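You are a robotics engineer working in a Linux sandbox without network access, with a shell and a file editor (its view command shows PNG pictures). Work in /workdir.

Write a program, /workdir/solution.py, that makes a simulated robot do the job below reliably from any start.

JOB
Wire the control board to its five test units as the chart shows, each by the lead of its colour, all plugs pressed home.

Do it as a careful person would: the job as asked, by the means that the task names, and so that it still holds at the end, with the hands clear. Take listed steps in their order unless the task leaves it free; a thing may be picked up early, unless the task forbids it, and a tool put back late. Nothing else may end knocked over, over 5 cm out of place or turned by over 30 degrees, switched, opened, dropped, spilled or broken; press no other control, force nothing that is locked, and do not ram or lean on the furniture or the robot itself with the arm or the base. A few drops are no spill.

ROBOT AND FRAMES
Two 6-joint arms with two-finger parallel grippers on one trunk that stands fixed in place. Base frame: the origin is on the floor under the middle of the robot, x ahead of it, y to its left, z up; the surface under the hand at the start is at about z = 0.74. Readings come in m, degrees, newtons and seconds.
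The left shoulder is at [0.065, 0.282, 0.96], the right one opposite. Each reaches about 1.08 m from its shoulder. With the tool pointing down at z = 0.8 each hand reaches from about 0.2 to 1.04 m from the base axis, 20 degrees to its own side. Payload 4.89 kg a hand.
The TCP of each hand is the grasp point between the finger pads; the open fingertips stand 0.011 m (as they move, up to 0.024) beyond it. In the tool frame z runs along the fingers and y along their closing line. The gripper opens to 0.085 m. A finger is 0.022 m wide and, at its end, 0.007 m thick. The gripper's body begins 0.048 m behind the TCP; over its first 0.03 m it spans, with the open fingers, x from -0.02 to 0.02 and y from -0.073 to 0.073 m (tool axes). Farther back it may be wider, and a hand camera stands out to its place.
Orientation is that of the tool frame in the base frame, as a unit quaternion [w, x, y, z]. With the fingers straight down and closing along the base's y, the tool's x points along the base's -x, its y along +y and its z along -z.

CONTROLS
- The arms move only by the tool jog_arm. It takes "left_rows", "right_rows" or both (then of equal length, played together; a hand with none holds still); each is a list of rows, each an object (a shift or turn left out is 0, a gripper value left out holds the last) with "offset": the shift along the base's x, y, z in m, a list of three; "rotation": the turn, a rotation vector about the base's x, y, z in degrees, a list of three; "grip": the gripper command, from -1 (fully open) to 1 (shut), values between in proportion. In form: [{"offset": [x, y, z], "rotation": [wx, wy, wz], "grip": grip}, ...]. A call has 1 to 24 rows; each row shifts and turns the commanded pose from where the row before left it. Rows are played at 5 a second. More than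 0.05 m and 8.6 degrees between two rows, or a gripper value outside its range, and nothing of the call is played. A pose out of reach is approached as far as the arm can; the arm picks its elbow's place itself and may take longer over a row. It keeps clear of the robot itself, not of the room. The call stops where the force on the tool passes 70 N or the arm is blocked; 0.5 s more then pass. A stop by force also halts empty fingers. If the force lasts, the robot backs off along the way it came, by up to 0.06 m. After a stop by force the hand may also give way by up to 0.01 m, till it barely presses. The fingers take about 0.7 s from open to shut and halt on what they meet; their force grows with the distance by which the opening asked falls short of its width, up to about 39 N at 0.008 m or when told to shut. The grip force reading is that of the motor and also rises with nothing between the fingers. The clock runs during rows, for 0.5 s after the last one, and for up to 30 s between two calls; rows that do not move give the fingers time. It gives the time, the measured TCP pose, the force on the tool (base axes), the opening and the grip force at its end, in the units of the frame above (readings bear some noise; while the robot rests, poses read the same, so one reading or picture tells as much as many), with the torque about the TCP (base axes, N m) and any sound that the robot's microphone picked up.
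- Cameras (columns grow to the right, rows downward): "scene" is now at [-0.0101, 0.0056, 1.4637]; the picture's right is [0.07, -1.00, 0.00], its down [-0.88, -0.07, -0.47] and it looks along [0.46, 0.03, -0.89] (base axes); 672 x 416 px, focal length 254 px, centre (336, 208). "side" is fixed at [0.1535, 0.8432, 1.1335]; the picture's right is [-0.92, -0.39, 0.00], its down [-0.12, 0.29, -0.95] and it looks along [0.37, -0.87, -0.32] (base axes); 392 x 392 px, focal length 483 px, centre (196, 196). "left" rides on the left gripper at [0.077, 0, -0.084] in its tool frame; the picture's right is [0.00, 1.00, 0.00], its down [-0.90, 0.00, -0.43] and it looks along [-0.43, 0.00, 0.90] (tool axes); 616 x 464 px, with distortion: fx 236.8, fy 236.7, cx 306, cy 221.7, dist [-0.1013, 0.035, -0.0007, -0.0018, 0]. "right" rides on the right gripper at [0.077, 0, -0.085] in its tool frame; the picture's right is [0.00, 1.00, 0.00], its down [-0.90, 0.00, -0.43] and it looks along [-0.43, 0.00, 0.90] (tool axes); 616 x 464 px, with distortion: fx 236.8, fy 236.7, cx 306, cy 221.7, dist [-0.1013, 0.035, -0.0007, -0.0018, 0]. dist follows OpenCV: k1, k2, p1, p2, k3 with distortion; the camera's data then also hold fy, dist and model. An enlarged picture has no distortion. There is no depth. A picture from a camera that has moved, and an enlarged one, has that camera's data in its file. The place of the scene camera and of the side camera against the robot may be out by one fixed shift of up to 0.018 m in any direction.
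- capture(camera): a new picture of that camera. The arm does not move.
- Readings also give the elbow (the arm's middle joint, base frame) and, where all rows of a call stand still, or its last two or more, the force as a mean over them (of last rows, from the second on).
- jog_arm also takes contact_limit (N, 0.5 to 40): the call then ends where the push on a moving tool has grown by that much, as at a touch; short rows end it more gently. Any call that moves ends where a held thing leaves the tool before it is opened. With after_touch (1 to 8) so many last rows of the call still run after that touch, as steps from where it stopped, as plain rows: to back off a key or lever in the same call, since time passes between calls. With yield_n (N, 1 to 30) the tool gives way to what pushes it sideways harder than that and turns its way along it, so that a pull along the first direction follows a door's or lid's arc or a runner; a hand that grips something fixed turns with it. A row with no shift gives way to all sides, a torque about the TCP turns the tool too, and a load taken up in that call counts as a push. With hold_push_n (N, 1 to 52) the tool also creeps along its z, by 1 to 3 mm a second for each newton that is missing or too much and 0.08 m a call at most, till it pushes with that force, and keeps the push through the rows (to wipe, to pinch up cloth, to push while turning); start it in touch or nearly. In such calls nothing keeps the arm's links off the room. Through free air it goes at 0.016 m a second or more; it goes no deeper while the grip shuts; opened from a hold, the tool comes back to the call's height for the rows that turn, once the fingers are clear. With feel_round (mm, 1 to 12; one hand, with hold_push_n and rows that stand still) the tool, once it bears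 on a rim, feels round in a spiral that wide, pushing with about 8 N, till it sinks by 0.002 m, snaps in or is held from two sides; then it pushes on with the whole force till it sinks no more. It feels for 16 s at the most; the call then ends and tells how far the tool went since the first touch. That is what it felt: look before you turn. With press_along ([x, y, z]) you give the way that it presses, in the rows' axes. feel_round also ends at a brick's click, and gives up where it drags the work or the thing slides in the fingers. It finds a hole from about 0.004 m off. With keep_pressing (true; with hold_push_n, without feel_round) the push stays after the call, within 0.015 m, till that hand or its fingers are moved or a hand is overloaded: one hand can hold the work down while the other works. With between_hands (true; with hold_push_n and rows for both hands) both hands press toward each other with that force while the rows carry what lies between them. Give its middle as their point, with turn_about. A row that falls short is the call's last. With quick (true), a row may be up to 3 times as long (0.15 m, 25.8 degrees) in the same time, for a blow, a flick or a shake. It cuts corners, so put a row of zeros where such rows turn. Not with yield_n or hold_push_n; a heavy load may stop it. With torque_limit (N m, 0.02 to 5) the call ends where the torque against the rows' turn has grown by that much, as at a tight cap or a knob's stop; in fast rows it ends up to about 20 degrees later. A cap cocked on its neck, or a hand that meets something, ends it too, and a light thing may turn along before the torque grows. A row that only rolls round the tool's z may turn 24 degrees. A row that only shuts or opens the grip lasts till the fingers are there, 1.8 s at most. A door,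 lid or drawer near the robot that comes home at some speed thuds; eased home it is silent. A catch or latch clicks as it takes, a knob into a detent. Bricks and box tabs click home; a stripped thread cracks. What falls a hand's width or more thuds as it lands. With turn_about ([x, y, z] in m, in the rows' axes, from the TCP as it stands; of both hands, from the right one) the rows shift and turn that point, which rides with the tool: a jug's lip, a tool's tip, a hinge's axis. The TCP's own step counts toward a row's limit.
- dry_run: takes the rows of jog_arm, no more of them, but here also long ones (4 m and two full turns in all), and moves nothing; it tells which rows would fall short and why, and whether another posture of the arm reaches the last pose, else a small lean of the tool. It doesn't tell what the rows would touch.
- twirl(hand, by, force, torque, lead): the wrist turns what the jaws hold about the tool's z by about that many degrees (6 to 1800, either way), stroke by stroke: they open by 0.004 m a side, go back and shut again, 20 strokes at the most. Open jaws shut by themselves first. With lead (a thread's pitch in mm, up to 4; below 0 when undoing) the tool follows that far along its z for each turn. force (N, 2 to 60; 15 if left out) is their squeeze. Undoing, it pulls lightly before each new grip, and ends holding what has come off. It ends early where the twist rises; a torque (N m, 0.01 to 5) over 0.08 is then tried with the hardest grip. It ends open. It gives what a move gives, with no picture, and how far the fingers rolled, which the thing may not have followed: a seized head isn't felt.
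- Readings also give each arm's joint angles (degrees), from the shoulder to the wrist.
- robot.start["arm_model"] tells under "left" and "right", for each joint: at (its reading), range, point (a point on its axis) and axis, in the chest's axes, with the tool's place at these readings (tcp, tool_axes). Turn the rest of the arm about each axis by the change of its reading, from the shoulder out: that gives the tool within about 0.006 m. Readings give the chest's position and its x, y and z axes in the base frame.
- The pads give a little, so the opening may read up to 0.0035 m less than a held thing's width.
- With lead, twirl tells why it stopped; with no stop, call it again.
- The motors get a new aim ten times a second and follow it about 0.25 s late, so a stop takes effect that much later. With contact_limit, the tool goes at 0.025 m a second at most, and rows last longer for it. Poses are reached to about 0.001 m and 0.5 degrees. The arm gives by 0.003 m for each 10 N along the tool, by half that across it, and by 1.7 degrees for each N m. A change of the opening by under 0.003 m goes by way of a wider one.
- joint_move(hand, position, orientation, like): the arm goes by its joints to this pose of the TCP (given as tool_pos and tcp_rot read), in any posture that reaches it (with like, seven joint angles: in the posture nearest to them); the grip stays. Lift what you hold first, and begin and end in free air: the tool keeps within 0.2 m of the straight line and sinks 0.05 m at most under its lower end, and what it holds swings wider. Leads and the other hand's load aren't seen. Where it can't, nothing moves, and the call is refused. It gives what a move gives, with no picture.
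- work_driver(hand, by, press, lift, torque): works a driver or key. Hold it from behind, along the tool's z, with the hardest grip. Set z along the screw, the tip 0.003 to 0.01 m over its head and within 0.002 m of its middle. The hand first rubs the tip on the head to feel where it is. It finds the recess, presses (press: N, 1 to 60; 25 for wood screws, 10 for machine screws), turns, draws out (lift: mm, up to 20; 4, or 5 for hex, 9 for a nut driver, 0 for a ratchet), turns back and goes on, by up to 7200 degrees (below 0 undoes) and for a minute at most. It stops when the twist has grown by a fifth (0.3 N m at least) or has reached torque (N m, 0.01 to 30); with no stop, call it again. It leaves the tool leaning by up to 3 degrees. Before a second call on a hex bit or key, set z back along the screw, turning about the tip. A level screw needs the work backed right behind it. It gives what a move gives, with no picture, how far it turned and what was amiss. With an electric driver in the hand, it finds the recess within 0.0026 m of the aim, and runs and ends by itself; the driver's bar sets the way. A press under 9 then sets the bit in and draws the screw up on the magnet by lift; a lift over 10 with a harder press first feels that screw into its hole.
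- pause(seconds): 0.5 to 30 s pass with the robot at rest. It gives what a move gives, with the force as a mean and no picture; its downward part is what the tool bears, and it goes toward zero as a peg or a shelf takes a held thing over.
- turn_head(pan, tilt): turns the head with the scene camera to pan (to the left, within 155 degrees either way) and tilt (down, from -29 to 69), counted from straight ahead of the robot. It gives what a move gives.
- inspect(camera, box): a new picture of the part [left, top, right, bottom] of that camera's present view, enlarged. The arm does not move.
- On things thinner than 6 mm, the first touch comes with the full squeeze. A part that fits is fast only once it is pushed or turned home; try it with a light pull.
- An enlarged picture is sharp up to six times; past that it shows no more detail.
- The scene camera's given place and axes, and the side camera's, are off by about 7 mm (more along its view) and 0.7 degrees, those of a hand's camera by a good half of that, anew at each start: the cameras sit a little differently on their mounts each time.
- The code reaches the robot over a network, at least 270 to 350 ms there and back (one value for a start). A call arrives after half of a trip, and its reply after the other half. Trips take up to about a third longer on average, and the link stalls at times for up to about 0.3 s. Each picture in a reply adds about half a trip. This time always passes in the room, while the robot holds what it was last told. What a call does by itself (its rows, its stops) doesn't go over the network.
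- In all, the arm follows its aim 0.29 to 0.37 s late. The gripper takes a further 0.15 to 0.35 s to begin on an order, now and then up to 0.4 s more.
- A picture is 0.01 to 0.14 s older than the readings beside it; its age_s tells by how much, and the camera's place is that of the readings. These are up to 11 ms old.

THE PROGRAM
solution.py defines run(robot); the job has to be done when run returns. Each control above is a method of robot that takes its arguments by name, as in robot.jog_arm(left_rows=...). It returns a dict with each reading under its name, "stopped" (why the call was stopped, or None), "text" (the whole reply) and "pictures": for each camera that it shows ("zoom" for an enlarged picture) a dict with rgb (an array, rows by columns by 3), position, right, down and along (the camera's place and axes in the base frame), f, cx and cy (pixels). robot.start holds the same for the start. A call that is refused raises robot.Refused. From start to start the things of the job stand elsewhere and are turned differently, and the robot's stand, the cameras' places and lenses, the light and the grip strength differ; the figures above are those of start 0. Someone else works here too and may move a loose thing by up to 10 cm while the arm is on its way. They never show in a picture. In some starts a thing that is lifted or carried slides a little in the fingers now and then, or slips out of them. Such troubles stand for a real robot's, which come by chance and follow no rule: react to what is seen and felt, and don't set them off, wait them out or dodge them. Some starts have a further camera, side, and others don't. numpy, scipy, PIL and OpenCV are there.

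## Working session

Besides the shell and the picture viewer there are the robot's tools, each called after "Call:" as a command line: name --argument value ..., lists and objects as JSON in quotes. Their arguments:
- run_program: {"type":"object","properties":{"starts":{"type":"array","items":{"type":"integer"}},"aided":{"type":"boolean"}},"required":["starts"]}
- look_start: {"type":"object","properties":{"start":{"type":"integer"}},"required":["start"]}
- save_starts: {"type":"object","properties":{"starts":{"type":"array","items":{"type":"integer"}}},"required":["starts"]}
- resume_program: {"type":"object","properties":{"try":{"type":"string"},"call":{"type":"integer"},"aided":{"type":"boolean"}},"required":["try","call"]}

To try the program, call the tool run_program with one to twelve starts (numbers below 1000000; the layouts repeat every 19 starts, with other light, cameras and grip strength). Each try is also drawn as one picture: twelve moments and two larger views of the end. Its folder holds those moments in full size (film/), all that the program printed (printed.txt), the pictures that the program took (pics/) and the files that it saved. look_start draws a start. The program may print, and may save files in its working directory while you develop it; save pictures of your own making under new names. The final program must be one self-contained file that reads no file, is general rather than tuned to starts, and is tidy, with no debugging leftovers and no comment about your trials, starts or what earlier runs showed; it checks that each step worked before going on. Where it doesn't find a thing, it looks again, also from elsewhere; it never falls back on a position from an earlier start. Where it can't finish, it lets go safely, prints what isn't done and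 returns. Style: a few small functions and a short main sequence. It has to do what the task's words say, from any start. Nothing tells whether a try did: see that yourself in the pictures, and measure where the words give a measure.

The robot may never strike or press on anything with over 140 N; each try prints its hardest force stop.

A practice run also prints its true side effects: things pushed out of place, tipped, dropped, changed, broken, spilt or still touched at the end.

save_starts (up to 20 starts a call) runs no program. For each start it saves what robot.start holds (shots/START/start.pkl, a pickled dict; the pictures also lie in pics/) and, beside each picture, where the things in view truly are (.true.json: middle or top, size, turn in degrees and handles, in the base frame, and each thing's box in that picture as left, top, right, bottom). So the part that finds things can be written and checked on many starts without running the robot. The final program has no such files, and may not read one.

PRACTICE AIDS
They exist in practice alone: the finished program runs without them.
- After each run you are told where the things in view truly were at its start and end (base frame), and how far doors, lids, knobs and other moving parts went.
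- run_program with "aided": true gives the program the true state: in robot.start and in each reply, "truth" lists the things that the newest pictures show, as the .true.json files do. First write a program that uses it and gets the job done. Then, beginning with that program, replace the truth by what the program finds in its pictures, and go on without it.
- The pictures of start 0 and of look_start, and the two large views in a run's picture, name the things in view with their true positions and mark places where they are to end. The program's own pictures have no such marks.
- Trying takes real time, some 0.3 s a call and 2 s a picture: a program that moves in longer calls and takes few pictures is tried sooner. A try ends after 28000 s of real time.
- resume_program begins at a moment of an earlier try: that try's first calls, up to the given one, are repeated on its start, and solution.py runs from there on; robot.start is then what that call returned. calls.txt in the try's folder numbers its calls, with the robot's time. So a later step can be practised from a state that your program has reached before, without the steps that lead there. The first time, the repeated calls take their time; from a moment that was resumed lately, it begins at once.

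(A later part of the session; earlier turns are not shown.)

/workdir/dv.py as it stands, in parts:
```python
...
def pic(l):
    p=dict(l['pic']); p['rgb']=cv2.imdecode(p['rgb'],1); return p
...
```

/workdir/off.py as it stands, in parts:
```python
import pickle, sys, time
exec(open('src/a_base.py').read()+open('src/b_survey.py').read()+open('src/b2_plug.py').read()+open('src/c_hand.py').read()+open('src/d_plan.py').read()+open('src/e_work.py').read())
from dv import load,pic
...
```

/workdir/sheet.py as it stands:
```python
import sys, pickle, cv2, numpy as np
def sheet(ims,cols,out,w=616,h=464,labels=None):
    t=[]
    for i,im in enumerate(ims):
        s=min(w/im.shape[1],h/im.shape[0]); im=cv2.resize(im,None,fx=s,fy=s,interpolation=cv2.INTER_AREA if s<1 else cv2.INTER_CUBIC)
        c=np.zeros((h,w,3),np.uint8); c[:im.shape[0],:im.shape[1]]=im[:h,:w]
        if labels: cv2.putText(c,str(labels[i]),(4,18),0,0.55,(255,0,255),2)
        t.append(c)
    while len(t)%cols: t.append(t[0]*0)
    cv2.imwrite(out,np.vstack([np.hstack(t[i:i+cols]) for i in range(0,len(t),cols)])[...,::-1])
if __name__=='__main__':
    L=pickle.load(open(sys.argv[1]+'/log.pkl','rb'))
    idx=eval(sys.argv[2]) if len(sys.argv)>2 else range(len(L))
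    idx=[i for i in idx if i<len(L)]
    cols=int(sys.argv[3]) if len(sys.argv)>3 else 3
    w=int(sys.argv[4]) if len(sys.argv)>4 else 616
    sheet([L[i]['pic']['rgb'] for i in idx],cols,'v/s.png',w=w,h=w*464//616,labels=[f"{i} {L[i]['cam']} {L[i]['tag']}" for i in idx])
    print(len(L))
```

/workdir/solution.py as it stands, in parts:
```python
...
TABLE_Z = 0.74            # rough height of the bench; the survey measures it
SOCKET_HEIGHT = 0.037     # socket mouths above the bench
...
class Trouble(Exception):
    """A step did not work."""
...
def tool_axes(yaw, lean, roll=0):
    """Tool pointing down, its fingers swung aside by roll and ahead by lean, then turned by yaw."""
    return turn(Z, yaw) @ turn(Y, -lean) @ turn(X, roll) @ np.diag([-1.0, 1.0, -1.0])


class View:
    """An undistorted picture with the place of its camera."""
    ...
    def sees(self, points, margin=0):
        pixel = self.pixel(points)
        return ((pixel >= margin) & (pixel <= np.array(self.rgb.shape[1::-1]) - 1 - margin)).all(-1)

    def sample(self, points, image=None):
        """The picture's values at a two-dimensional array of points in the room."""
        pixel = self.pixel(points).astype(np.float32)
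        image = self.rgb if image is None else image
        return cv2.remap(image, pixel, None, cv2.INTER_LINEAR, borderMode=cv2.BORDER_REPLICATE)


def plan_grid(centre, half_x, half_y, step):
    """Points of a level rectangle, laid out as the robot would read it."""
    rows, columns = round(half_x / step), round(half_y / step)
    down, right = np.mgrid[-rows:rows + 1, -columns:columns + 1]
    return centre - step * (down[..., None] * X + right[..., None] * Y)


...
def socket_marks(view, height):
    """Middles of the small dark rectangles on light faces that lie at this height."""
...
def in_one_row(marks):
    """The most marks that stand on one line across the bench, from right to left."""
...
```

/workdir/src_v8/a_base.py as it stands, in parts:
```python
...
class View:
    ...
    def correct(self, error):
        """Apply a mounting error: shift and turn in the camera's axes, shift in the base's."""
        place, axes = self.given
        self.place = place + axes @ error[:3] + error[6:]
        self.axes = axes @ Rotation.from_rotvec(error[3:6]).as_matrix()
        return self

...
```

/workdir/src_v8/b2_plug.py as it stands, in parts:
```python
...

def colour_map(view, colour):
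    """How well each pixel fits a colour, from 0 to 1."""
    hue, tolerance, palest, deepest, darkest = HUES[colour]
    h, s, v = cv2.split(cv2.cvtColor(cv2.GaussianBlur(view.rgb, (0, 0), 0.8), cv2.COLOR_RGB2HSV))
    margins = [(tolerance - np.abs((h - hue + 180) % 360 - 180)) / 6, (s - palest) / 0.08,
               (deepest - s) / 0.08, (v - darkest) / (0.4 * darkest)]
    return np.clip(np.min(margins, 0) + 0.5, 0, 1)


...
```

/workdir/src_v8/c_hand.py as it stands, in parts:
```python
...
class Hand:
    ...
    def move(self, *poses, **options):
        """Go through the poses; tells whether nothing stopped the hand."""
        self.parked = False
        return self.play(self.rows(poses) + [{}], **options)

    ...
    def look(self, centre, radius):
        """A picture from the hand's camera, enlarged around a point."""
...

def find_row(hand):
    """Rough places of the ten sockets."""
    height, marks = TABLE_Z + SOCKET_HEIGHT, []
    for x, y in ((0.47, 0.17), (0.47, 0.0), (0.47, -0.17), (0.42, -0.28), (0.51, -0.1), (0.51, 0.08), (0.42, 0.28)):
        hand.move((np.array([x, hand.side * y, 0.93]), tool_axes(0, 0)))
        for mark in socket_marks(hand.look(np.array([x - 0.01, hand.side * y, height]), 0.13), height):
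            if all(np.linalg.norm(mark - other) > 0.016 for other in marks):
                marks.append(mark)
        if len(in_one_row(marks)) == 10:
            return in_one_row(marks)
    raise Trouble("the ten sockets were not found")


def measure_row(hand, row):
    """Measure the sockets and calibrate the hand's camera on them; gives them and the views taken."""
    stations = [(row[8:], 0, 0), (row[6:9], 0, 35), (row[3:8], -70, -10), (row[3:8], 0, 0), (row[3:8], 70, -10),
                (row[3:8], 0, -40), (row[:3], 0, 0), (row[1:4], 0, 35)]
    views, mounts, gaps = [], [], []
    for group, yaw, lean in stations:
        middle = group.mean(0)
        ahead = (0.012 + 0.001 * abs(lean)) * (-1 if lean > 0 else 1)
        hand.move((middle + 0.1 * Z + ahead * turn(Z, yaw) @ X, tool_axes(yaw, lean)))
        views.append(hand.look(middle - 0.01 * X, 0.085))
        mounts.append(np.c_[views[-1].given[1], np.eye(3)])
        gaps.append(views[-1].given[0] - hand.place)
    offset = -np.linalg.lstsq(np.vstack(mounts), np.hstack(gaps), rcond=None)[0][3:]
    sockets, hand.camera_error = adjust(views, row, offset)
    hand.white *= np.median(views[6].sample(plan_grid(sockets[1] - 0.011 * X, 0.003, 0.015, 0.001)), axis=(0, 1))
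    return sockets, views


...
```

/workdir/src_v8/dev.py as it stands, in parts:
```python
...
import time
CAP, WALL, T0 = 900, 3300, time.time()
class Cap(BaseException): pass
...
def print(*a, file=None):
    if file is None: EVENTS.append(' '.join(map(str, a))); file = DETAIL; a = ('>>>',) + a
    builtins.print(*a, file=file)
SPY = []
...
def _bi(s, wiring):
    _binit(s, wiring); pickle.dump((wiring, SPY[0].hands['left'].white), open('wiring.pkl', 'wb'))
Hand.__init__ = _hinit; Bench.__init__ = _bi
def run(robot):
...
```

View /workdir/v/s.png

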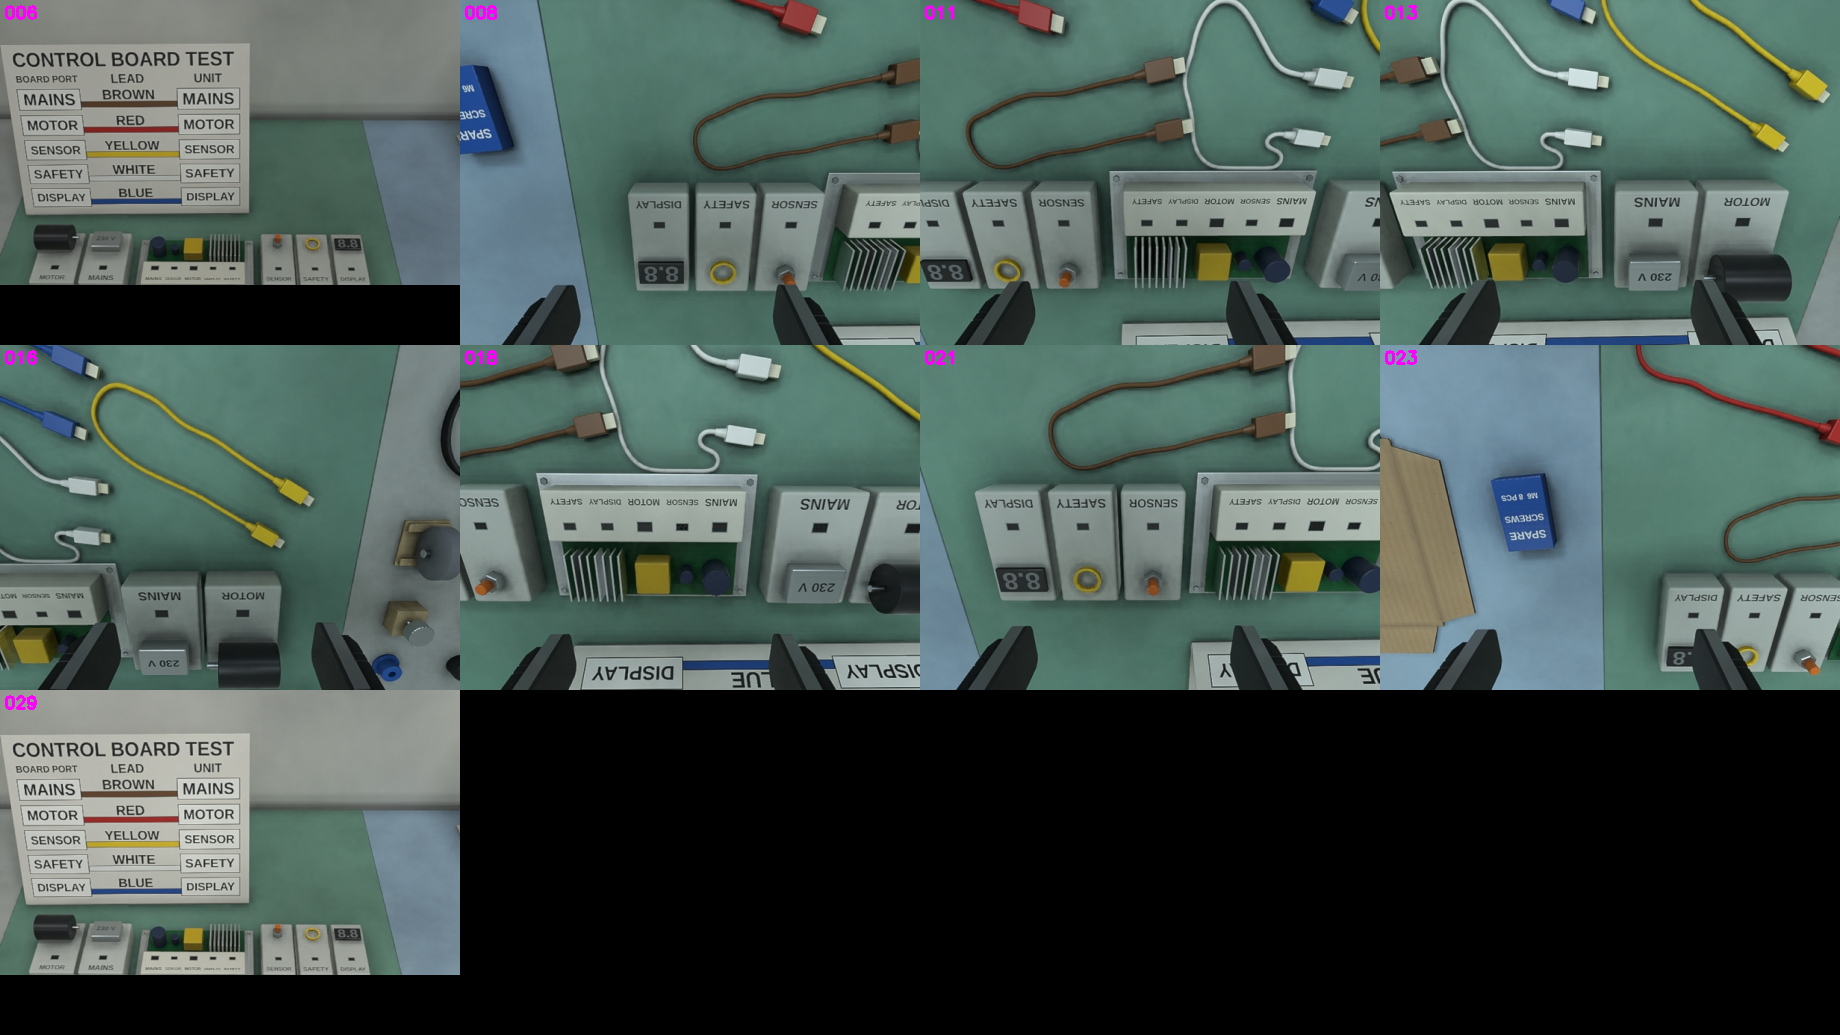

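```bash
cd /workdir; cat runs/026_start105/pics/011_zoom.json; cat > t40.py <<'E'
import json, cv2, numpy as np, sys
import solution as S
np.set_printoptions(precision=4, suppress=True, linewidth=200)
def load(f):
    j=json.load(open(f.replace('.png','.json')))
    j['rgb']=cv2.imread(f)[...,::-1]
    return j
marks=[]
for n in (8,11,13,16,18,21,23):
    p=load(f'runs/026_start105/pics/{n:03d}_zoom.png')
    v=S.View(p)
    m=S.socket_marks(v,0.777)
    print(n,np.array(sorted(m,key=lambda a:a[1]))[:,:2].T)
    for mark in m:
        if all(np.linalg.norm(mark - other) > 0.016 for other in marks): marks.append(mark)
    print('   row',len(S.in_one_row(marks)),len(marks))
print(np.array(sorted(marks,key=lambda a:a[1])).T)
E
python3 t40.py
```

```text
{"position": [0.3942, -0.0033, 1.0108], "right": [0.0003, 1.0, -0.0004], "down": [0.9043, -0.0001, 0.4268], "along": [0.4268, -0.0005, -0.9043], "f": 395.5, "cx": 299.5, "cy": 302.4, "age_s": 0.116}8 [[ 0.5023  0.5021  0.502   0.5017]
 [-0.1951 -0.138  -0.0809 -0.0085]]
   row 4 4
11 [[ 0.5023  0.5022  0.5019  0.5018  0.5018  0.5018  0.5016]
 [-0.1302 -0.073  -0.0006  0.0298  0.0602  0.0907  0.1211]]
   row 8 8
13 [[0.5027 0.5027 0.4828 0.5025 0.5025 0.5023 0.5022 0.5021]
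 [0.0076 0.0382 0.062  0.0687 0.0991 0.1297 0.2115 0.2877]]
   row 11 12
16 [[0.5001 0.5    0.4998 0.4809 0.4996]
 [0.1042 0.1348 0.2167 0.2814 0.2928]]
   row 11 13
18 [[ 0.5045  0.5043  0.5042  0.5042  0.5041  0.504   0.5038]
 [-0.0683  0.0041  0.0346  0.0651  0.0956  0.1261  0.208 ]]
   row 11 13
21 [[ 0.5042  0.5042  0.504   0.5037  0.5037  0.4838  0.5036  0.5035]
 [-0.191  -0.1338 -0.0767 -0.0043  0.0262  0.05    0.0566  0.087 ]]
   row 11 13
23 [[ 0.5218  0.5     0.4998  0.4996]
 [-0.3946 -0.2003 -0.1432 -0.0861]]
   row 11 14
[[ 0.5218  0.5023  0.5021  0.502   0.5017  0.5027  0.5018  0.5018  0.4828  0.5018  0.5016  0.5022  0.4809  0.5021]
 [-0.3946 -0.1951 -0.138  -0.0809 -0.0085  0.0076  0.0298  0.0602  0.062   0.0907  0.1211  0.2115  0.2814  0.2877]
 [ 0.777   0.777   0.777   0.777   0.777   0.777   0.777   0.777   0.777   0.777   0.777   0.777   0.777   0.777 ]]
```

```bash
cd /workdir; ls runs/026_start106/film; ls runs/026_start106/pics/*zoom.png | wc -l; tail -1 runs/026_start106/calls.txt; cat runs/026_start106/printed.txt; ls runs/026_start106/pics/*zoom.png | sed 's/.*\///; s/_zoom.png//' | tr '\n' ' '; awk '{printf "%s:%s:%s ", $1, $2, substr($4,1,3)}' runs/026_start106/calls.txt | cut -c1-100
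```

```text
00_0s.png
01_35s.png
02_78s.png
03_118s.png
04_185s.png
05_259s.png
06_382s.png
07_538s.png
08_741s.png
09_877s.png
10_1029s.png
11_1183s.png
115
534 1182.3 s jog_arm
brown lead: the plug cannot be seated as it is held
white lead: the plug cannot be seated as it is held
All five leads are plugged in.
006 008 011 013 016 018 021 023 026 028 031 033 039 041 044 046 049 051 054 056 060 061 064 065 067 070 077 093 108 109 111 114 119 134 135 137 139 146 155 169 170 172 173 175 178 184 197 214 215 217 219 225 234 251 252 254 255 257 259 266 279 292 293 295 297 303 313 328 329 331 332 334 336 342 355 365 371 372 374 376 383 396 405 421 439 440 442 444 450 458 474 475 477 478 480 482 488 500 514 515 517 519 525 535 552 555 558 561 564 570 573 576 579 582 585 1:3.1:jog 2:5.9:jog 3:7.4:tur 4:7.8:cap 5:8.3:ins 6:12.1:jog 7:12.5:ins 8:15.2:jog 9:15.6:ins 10:18.
```

View /workdir/runs/026_start106/film.png

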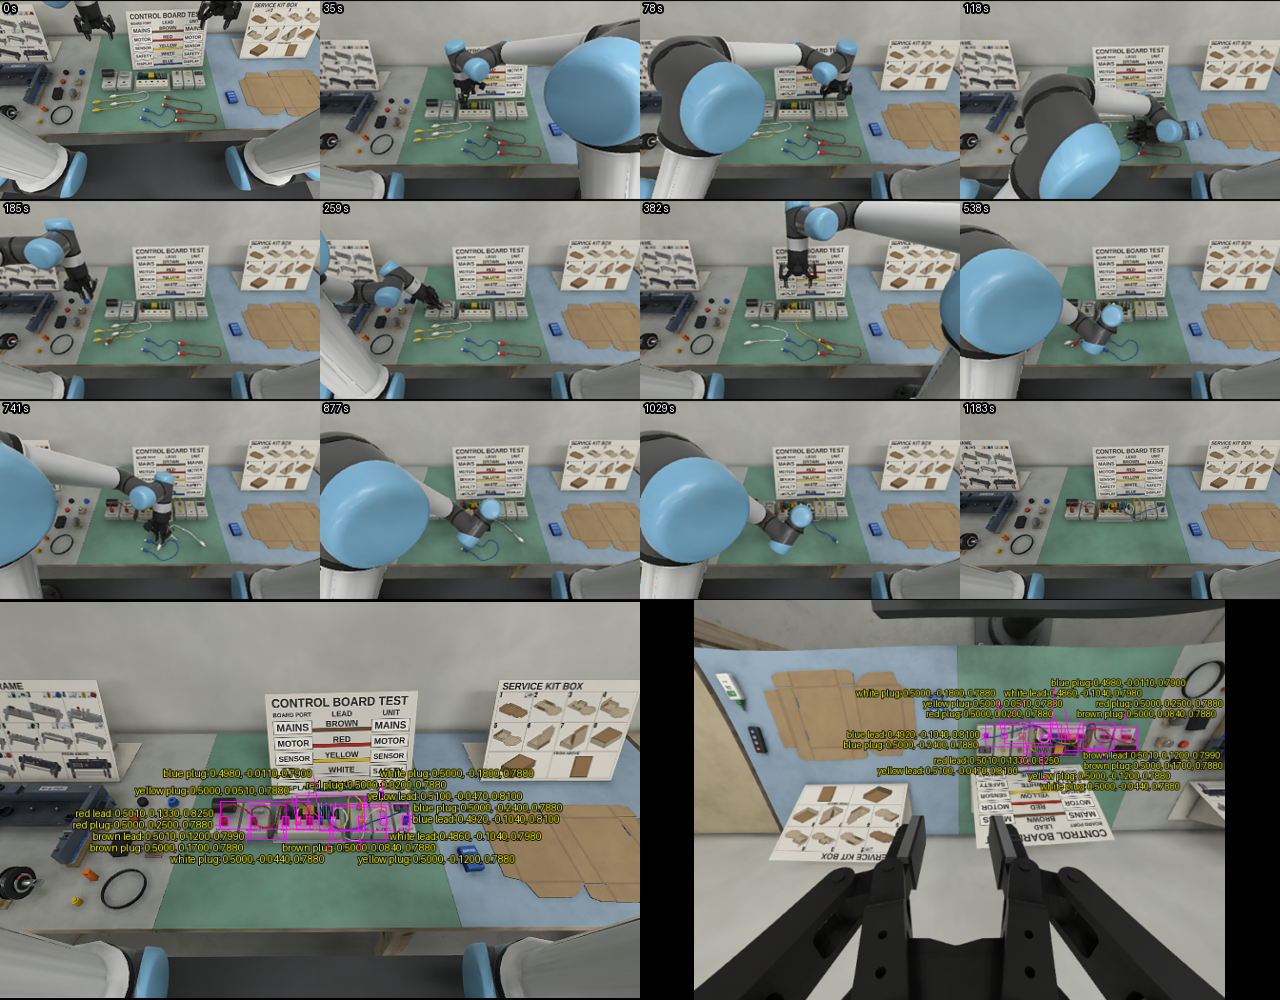

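```bash
cd /workdir; cat > pz.py <<'E'
import sys,cv2,glob,json,numpy as np
import solution as S
from sheet import sheet
run=sys.argv[1]; ns=eval(sys.argv[2]); c=np.array(eval(sys.argv[3])); cols=int(sys.argv[4]); w=int(sys.argv[5])
ims=[]
for n in ns:
    f=f'runs/{run}/pics/{n:03d}_zoom.png'
    j=json.load(open(f.replace('.png','.json'))); j['rgb']=cv2.imread(f)[...,::-1]
    v=S.View(j); g=S.plan_grid(c,0.075,0.1,0.0004)
    ims.append(np.uint8(v.sample(g)*v.sees(g)[...,None]))
sheet(ims,cols,'v/s.png',w=w,h=w*3//4,labels=[str(n) for n in ns])
E
python3 pz.py 026_start106 '[251,252,328,329,371,372,439,440,474,475,514,515]' '[0.5,-0.03,0.777]' 4 400
```

```text
(no output)
```

View /workdir/v/s.png

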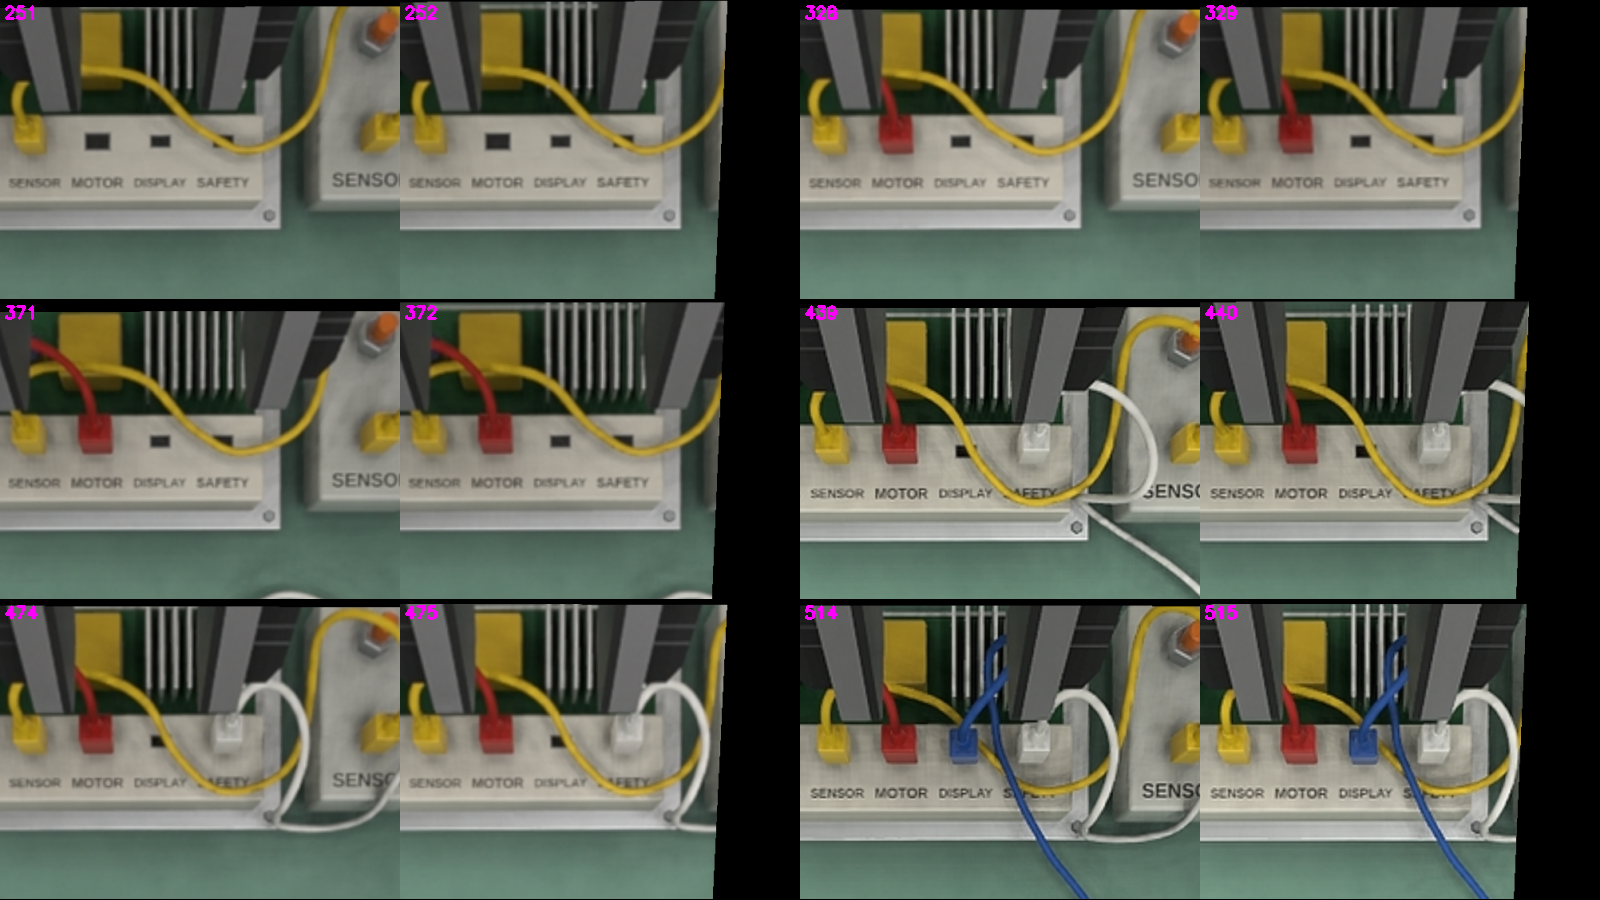

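```bash
cd /workdir; cat t39.py; cat dv.py; ls runs/025_start75; grep -n -A8 "^press_home" runs/025_start75/detail.txt | head -30 | cut -c1-260
```

```text
import sys,re,glob,pickle,numpy as np
from scipy.spatial.transform import Rotation
sys.path.insert(0,'.')
import importlib.util
src=''.join(open('src/'+f).read() for f in ('a_base.py','b_survey.py','b2_plug.py','c_hand.py','d_plan.py','e_work.py'))
S={}; exec(src,S)
from dv import load
out=[]
for run in sorted(sum([glob.glob(f'runs/{p}*') for p in sys.argv[1:]],[])):
    try: W=pickle.load(open(run+'/wiring.pkl','rb'))[0]
    except Exception: continue
    top=np.mean([s[2] for p in W.values() for s in p])
    L=open(run+'/detail.txt').read().split('\n')
    for i,l in enumerate(L):
        if l.startswith('press_home'):
            m=re.match(r'press_home (\w+) +(\w+)\[(.*?)\]\[(.*?)\]',l); c=np.array(m[3].split(),float)
            j=i+1
            while j<len(L) and not L[j].startswith('= press_home'): j+=1
            if j==len(L): continue
            moves=[x for x in L[i:j] if ' t=' in x]
            def pose(x):
                m=re.search(r'\[([-\d.]+), ([-\d.]+), ([-\d.]+)\] \[(.*?)\] F',x); return np.array(m.groups()[:3],float),np.array(m[4].split(),float)
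            p0,a0=pose(L[i-1]); p,a=pose(moves[-1])
            cz=(p+S['tool_axes'](*a0)@c)[2]-top-0.0113
            regrip=any("{'hold_push_n': 16, 'press_along'" in x for x in moves)
            f=pose(moves[0]); cf=(f[0]+S['tool_axes'](*f[1])@c)[2]-top-0.0113
            out.append((run[5:],m[2],round(p[1],3),'True' in L[j],regrip,round((cz-0.003*regrip)*1e3,1),round(cf*1e3,1),round((p[2]-p0[2]+0.012-0.003*regrip)*1e3,1)))
ok=np.array([o[5] for o in out if o[3]]); print(len(ok),np.percentile(ok,[0,5,25,50,75,95,99,100]))
for o in out:
    if not o[3] or o[4] or o[5]>0.5: print(o)
import pickle, cv2, numpy as np, sys
from sheet import sheet
def load(run):
    L=[]
    with open(run+'/log.pkl','rb') as f:
        while True:
            try: l=pickle.load(f)
            except EOFError: break
            L.append(l)
    return L
def pic(l):
    p=dict(l['pic']); p['rgb']=cv2.imdecode(p['rgb'],1); return p
if __name__=='__main__':
    L=load('runs/'+sys.argv[1]); q=sys.argv[2]
    idx=eval(q) if q[0] in '[r(' and q[-1] in '])' else [i for i,l in enumerate(L) if any(l['tag'].startswith(k) for k in q.split(','))]
    idx=[i for i in idx if i<len(L)]
    cols=int(sys.argv[3]) if len(sys.argv)>3 else 4; w=int(sys.argv[4]) if len(sys.argv)>4 else 460
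    sheet([pic(L[i])['rgb'] for i in idx],cols,'v/s.png',w=w,h=w*3//4,labels=[f"{i} {L[i]['tag']}" for i in idx]); print(len(L),idx)
calls.txt
detail.txt
film
film.png
log.pkl
pics
printed.txt
res.pkl
solution.py
wiring.pkl
96:press_home left brown[-0.0021  0.      0.0255][ -0. -46.   0.] q1.19 
97-  #78 t=170.1 L 5 {'hold_push_n': 16, 'feel_round': 6, 'press_along': [0, 0, -1]} [0.4803, 0.0839, 0.8039] [ 1. 46. -0.] F [-0.3, 0.2, 1.6] gap 0.0161 stopped in row 5 (left hand): it sank and bears again, or is held from two sides; the commanded pose is no
98-  #79 t=171.6 L 2  [0.4811, 0.0838, 0.8045] [ 0. 44. -0.] F [1.4, 0.0, 0.1] gap 0.0161 
99-press_firmly left 
100-  #80 t=173.7 L 5 {'hold_push_n': 26, 'press_along': [0, 0, -1]} [0.4806, 0.0838, 0.8038] [ 1. 46. -0.] F [-4.2, 2.3, 26.5] gap 0.0161 
101-  #81 t=175.7 L 5 {'hold_push_n': 2, 'press_along': [0, 0, -1]} [0.4811, 0.0838, 0.8041] [ 0. 44. -0.] F [0.3, 0.7, 2.9] gap 0.0161 
102-= press_firmly None  cpu 0.0
103-= press_home True  cpu 0.0
104-let_go left 
--
181:press_home left brown[-0.0027  0.      0.0239][ -0. -53.   0.] q1.04 
182-  #134 t=273.0 L 5 {'hold_push_n': 16, 'feel_round': 6, 'press_along': [0, 0, -1]} [0.4812, 0.1692, 0.8049] [ 1. 39. -0.] F [0.3, 0.9, 1.4] gap 0.0158 stopped in row 5 (left hand): it sank and bears again, or is held from two sides; the commanded pose is n
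183-  #135 t=274.5 L 2  [0.4826, 0.1696, 0.8055] [ 0. 37. -0.] F [-1.9, -0.1, 0.5] gap 0.0158 
184-press_firmly left 
185-  #136 t=276.6 L 5 {'hold_push_n': 26, 'press_along': [0, 0, -1]} [0.4821, 0.1699, 0.8047] [ 1. 38. -0.] F [-5.5, 1.6, 27.2] gap 0.0158 
186-  #137 t=278.7 L 5 {'hold_push_n': 2, 'press_along': [0, 0, -1]} [0.4826, 0.1698, 0.8053] [ 0. 37. -0.] F [-2.9, 0.9, 2.7] gap 0.0158 
187-= press_firmly None  cpu 0.0
188-= press_home True  cpu 0.0
189-let_go left 
--
242:press_home left yellow[-0.0039  0.      0.0249][ -0. -53.   0.] q0.91 
243-  #172 t=373.2 L 5 {'hold_push_n': 16, 'feel_round': 6, 'press_along': [0, 0, -1]} [0.4817, 0.0518, 0.8042] [ 0. 38.  0.] F [-0.6, -0.6, 1.0] gap 0.0126 stopped in row 5 (left hand): it sank and bears again, or is held from two sides; the commanded pose is
244-  #173 t=374.6 L 2  [0.4825, 0.0517, 0.8046] [ 0. 37.  0.] F [-0.7, 1.0, -0.6] gap 0.0126 
245-press_firmly left 
246-  #174 t=376.7 L 5 {'hold_push_n': 26, 'press_along': [0, 0, -1]} [0.4817, 0.0516, 0.8041] [ 1. 39. -0.] F [-5.8, 2.7, 28.0] gap 0.0126 
247-  #175 t=378.8 L 5 {'hold_push_n': 2, 'press_along': [0, 0, -1]} [0.4822, 0.0517, 0.8045] [ 0. 37.  0.] F [-0.1, 1.1, 3.2] gap 0.0126 
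248-= press_firmly None  cpu 0.0
249-= press_home True  cpu 0.0
250-let_go left 
--
```

```bash
cd /workdir; cat > t41.py <<'E'
import sys,re,glob,pickle,numpy as np,cv2
src=''.join(open('src/'+f).read() for f in ('a_base.py','b_survey.py','b2_plug.py','c_hand.py','d_plan.py','e_work.py'))
S={}; exec(src,S)
from dv import load,pic
from sheet import sheet
out=[];ims=[];labs=[];n=0
for run in sorted(sum([glob.glob(f'runs/{p}*') for p in sys.argv[1:]],[])):
    try: W=pickle.load(open(run+'/wiring.pkl','rb'))[0]
    except Exception: continue
    LOG=load(run)
    L=open(run+'/detail.txt').read().split('\n')
    ov=[];done=set()
    for i,l in enumerate(L):
        m=re.match(r'  #\d+ pic (\d+) overview',l)
        if m: ov.append(int(m[1]))
        if l.startswith('press_home'):
            m=re.match(r'press_home (\w+) +(\w+)\[(.*?)\]\[(.*?)\]',l); col=m[2]
            j=i+1
            while j<len(L) and not L[j].startswith('= press_home'): j+=1
            if j==len(L): continue
            mm=re.search(r'\[([-\d.]+), ([-\d.]+), ([-\d.]+)\] \[(.*?)\] F',L[i-1]); p=np.array(mm.groups()[:3],float)
            e=int(np.argmin([abs(s[1]-p[1]) for s in W[col]])); s=W[col][e]
            if (col,e) in done: continue
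            done.add((col,e))
            g=S['plan_grid'](s+[0,0,0.002],0.03,0.04,0.0004)
            vs=[S['View'](pic(LOG[k]),LOG[k]['white']).correct(LOG[k]['err']) for k in ov[-2:]]
            vs=[v for v in vs if v.sees(g).all()] or vs
            v=vs[0]
            mask=np.max([v.sample(g,S['colour_map'](v,c)) for c in ('yellow','red','blue','brown') if any(k[0]==c for k in done) and c!=col] or [np.zeros(g.shape[:2])],0)>0.5
            d=np.abs(g-s)[...,:2].max(-1)[mask].min()*1e3 if mask.any() else 99
            ok='True' in L[j]; n+=1
            if d<12 or not ok:
                print(run[5:],col,e,'d=%.1f'%d,ok)
                ims.append(np.uint8(np.clip(v.sample(g)*200,0,255))); labs.append(f'{run[6:].replace("_start","/")} {col}{e} {d:.0f} {"ok" if ok else "NO"}')
print(n)
sheet(ims,8,'v/s.png',w=230,h=172,labels=labs)
E
python3 t41.py 022 023 024 025
```

```text
022_start38 brown 1 d=0.0 True
022_start38 yellow 0 d=6.8 False
022_start39 brown 0 d=7.2 True
022_start39 yellow 0 d=0.0 False
022_start39 brown 1 d=25.6 False
022_start42 brown 0 d=6.4 True
022_start42 yellow 0 d=4.4 False
022_start43 brown 1 d=1.6 True
022_start43 blue 0 d=1.6 False
022_start46 brown 0 d=5.2 True
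022_start46 yellow 0 d=4.0 True
022_start48 brown 1 d=5.6 True
022_start48 white 0 d=10.0 True
022_start49 brown 1 d=0.8 False
022_start49 yellow 0 d=9.6 False
022_start49 white 1 d=30.0 False
022_start49 blue 0 d=8.8 True
022_start51 yellow 0 d=10.4 True
022_start51 blue 0 d=9.2 True
022_start51 brown 1 d=0.0 True
022_start52 brown 1 d=5.6 True
022_start52 yellow 1 d=99.0 False
022_start52 white 0 d=12.0 True
022_start52 blue 0 d=0.0 True
022_start53 brown 1 d=0.8 True
022_start53 yellow 0 d=10.0 False
022_start55 brown 0 d=8.4 True
022_start55 yellow 0 d=0.0 False
022_start55 blue 0 d=8.0 True
023_start57 red 0 d=0.8 True
023_start61 white 0 d=8.8 True
023_start61 blue 0 d=5.2 True
023_start62 red 0 d=6.8 True
023_start62 blue 0 d=9.2 True
023_start65 white 0 d=7.6 True
023_start67 blue 0 d=5.2 True
023_start69 white 0 d=0.0 False
023_start69 blue 0 d=11.6 True
023_start70 white 0 d=9.6 True
023_start70 blue 0 d=2.8 True
023_start74 white 0 d=0.0 False
024_start61 red 0 d=2.4 True
024_start61 blue 0 d=6.4 True
024_start67 white 0 d=9.6 True
024_start67 blue 0 d=0.0 True
024_start74 white 0 d=8.8 True
025_start78 blue 0 d=10.8 True
025_start78 white 0 d=0.0 False
025_start78 white 1 d=3.2 True
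025_start80 yellow 1 d=99.0 False
025_start80 red 0 d=1.6 True
025_start80 white 0 d=11.6 True
025_start80 blue 0 d=1.6 True
025_start88 red 0 d=26.0 False
025_start88 white 0 d=4.4 True
025_start88 blue 0 d=10.0 True
389
```

View /workdir/v/s.png

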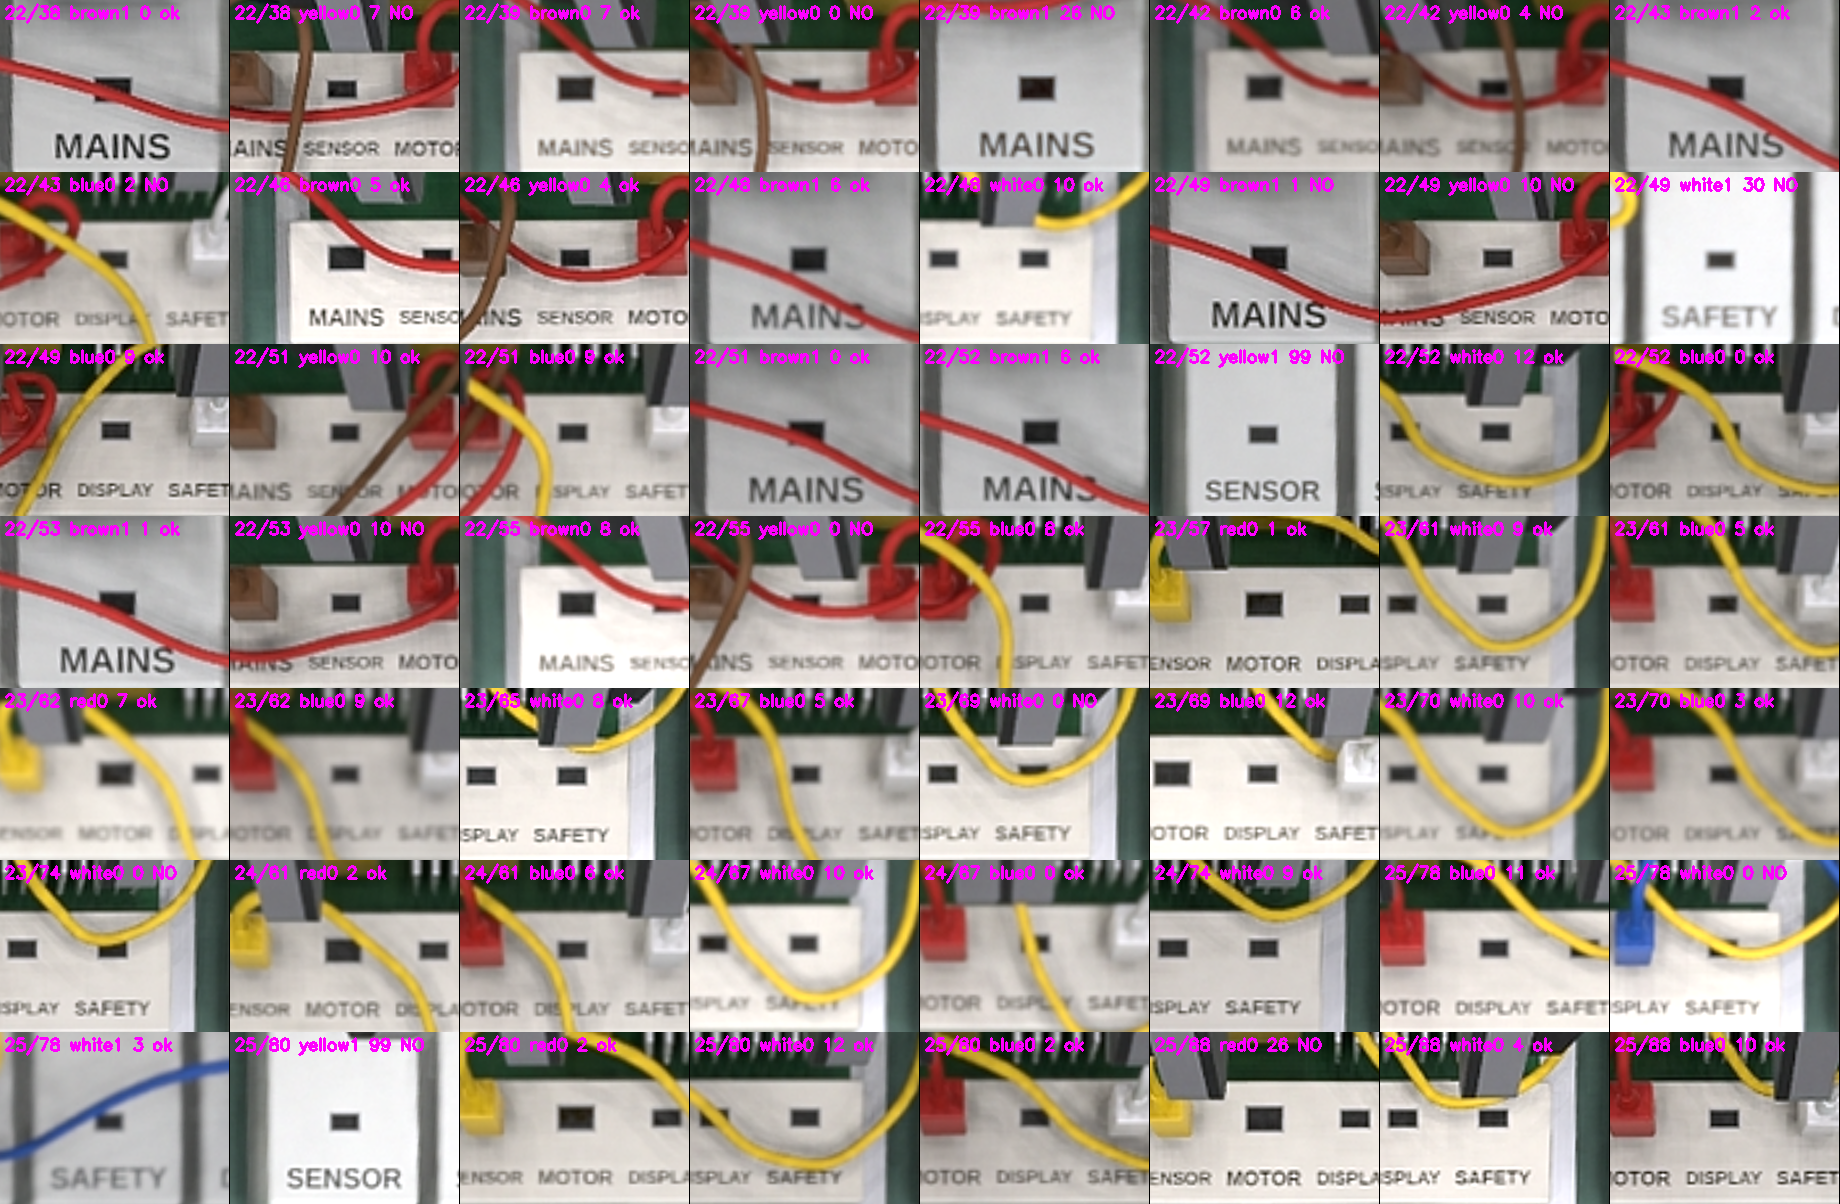

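```bash
cd /workdir; python3 - <<'E'
import re
p='src/c_hand.py'; s=open(p).read()
old=s[s.index('def find_row(hand):'):s.index('def measure_row')]
new='''def find_row(hand):
    """Rough places of the ten sockets."""
    height, sightings = TABLE_Z + SOCKET_HEIGHT, []
    for x, y in ((0.47, 0.17), (0.47, 0.0), (0.47, -0.17), (0.42, -0.28), (0.51, -0.1), (0.51, 0.08), (0.42, 0.28)):
        hand.move((np.array([x, hand.side * y, 0.93]), tool_axes(0, 0)))
        for mark in socket_marks(hand.look(np.array([x - 0.01, hand.side * y, height]), 0.13), height):
            same = next((seen for seen in sightings if np.linalg.norm(mark - np.mean(seen, 0)) < 0.016), None)
            if same is None:
                sightings.append([mark])
            else:
                same.append(mark)
        row = in_one_row([np.mean(seen, 0) for seen in sightings])
        if len(row) == 10:
            return row
    raise Trouble("the ten sockets were not found")


'''
s=s.replace(old,new); open(p,'w').write(s)
p='src/dev.py'; s=open(p).read()
s=s.replace("open('wiring.pkl', 'wb'))","open('wiring.pkl', 'wb'))\n    pickle.dump((wiring, {n: (h.camera_error, h.white) for n, h in SPY[0].hands.items()}), open('calib.pkl', 'wb'))")
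open(p,'w').write(s)
E
./build.sh dev.py; sed -i 's/^CAP, WALL, T0 = 900/CAP, WALL, T0 = 75/' solution.py
for r in 026_start106 026_start102; do echo $r; paste <(grep inspect runs/$r/calls.txt | awk '{print $1}') <(ls runs/$r/pics/*zoom.png | sed 's/.*\///; s/_zoom.png//') | awk '{printf "%s>%s ", $2, $1}'; echo; done; python3 t39.py 023 024 025 | head -1
```

```text
1283 ../solution.py
026_start106
006>5 008>7 011>9 013>11 016>13 018>15 021>17 023>19 026>21 028>23 031>25 033>27 039>31 041>33 044>35 046>37 049>39 051>41 054>43 056>45 060>48 061>49 064>51 065>52 067>54 070>56 077>62 093>74 108>86 109>87 111>89 114>91 119>95 134>108 135>109 137>111 139>113 146>119 155>127 169>139 170>140 172>142 173>143 175>145 178>147 184>153 197>164 214>179 215>180 217>182 219>184 225>190 234>198 251>213 252>214 254>216 255>217 257>219 259>221 266>227 279>239 292>251 293>252 295>254 297>256 303>262 313>271 328>285 329>286 331>288 332>289 334>291 336>293 342>299 355>310 365>319 371>325 372>326 374>328 376>330 383>336 396>348 405>357 421>372 439>389 440>390 442>392 444>394 450>400 458>408 474>423 475>424 477>426 478>427 480>429 482>431 488>437 500>448 514>461 515>462 517>464 519>466 525>472 535>482 552>498 555>501 558>504 561>507 564>510 570>515 573>518 576>521 579>524 582>527 585>530 
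026_start102
006>5 008>7 011>9 013>11 016>13 018>15 021>17 023>19 026>21 028>23 031>25 033>27 039>31 041>33 044>35 046>37 049>39 051>41 054>43 056>45 060>48 061>49 064>51 065>52 067>54 070>56 077>62 093>74 110>87 111>88 113>90 115>92 120>96 132>106 147>119 148>120 150>122 151>123 153>125 155>127 162>133 174>143 181>149 182>150 184>152 186>154 193>160 206>171 222>186 223>187 226>189 228>191 234>197 245>207 261>222 262>223 264>225 265>226 267>228 270>230 276>236 290>249 305>263 306>264 308>266 311>268 320>277 330>286 345>300 346>301 348>303 349>304 351>306 353>308 359>314 370>324 384>337 385>338 387>340 389>342 395>348 403>356 419>371 420>372 422>374 423>375 425>377 427>379 434>385 447>398 448>399 450>401 452>403 459>409 470>420 483>432 484>433 486>435 488>437 494>443 503>451 519>467 522>470 526>473 529>476 532>479 535>482 538>485 543>490 546>493 549>496 552>499 556>502 559>505 562>508 577>523 580>526 583>529 587>532 590>535 593>538 596>541 601>546 604>549 607>552 610>555 613>558 616>561 620>564 635>579 638>582 641>585 644>588 647>591 651>594 654>597 659>602 662>605 665>608 668>611 671>614 674>617 677>620 
285 [-4.7   -1.98  -0.9   -0.5   -0.2    0.3    0.816  2.8  ]
```

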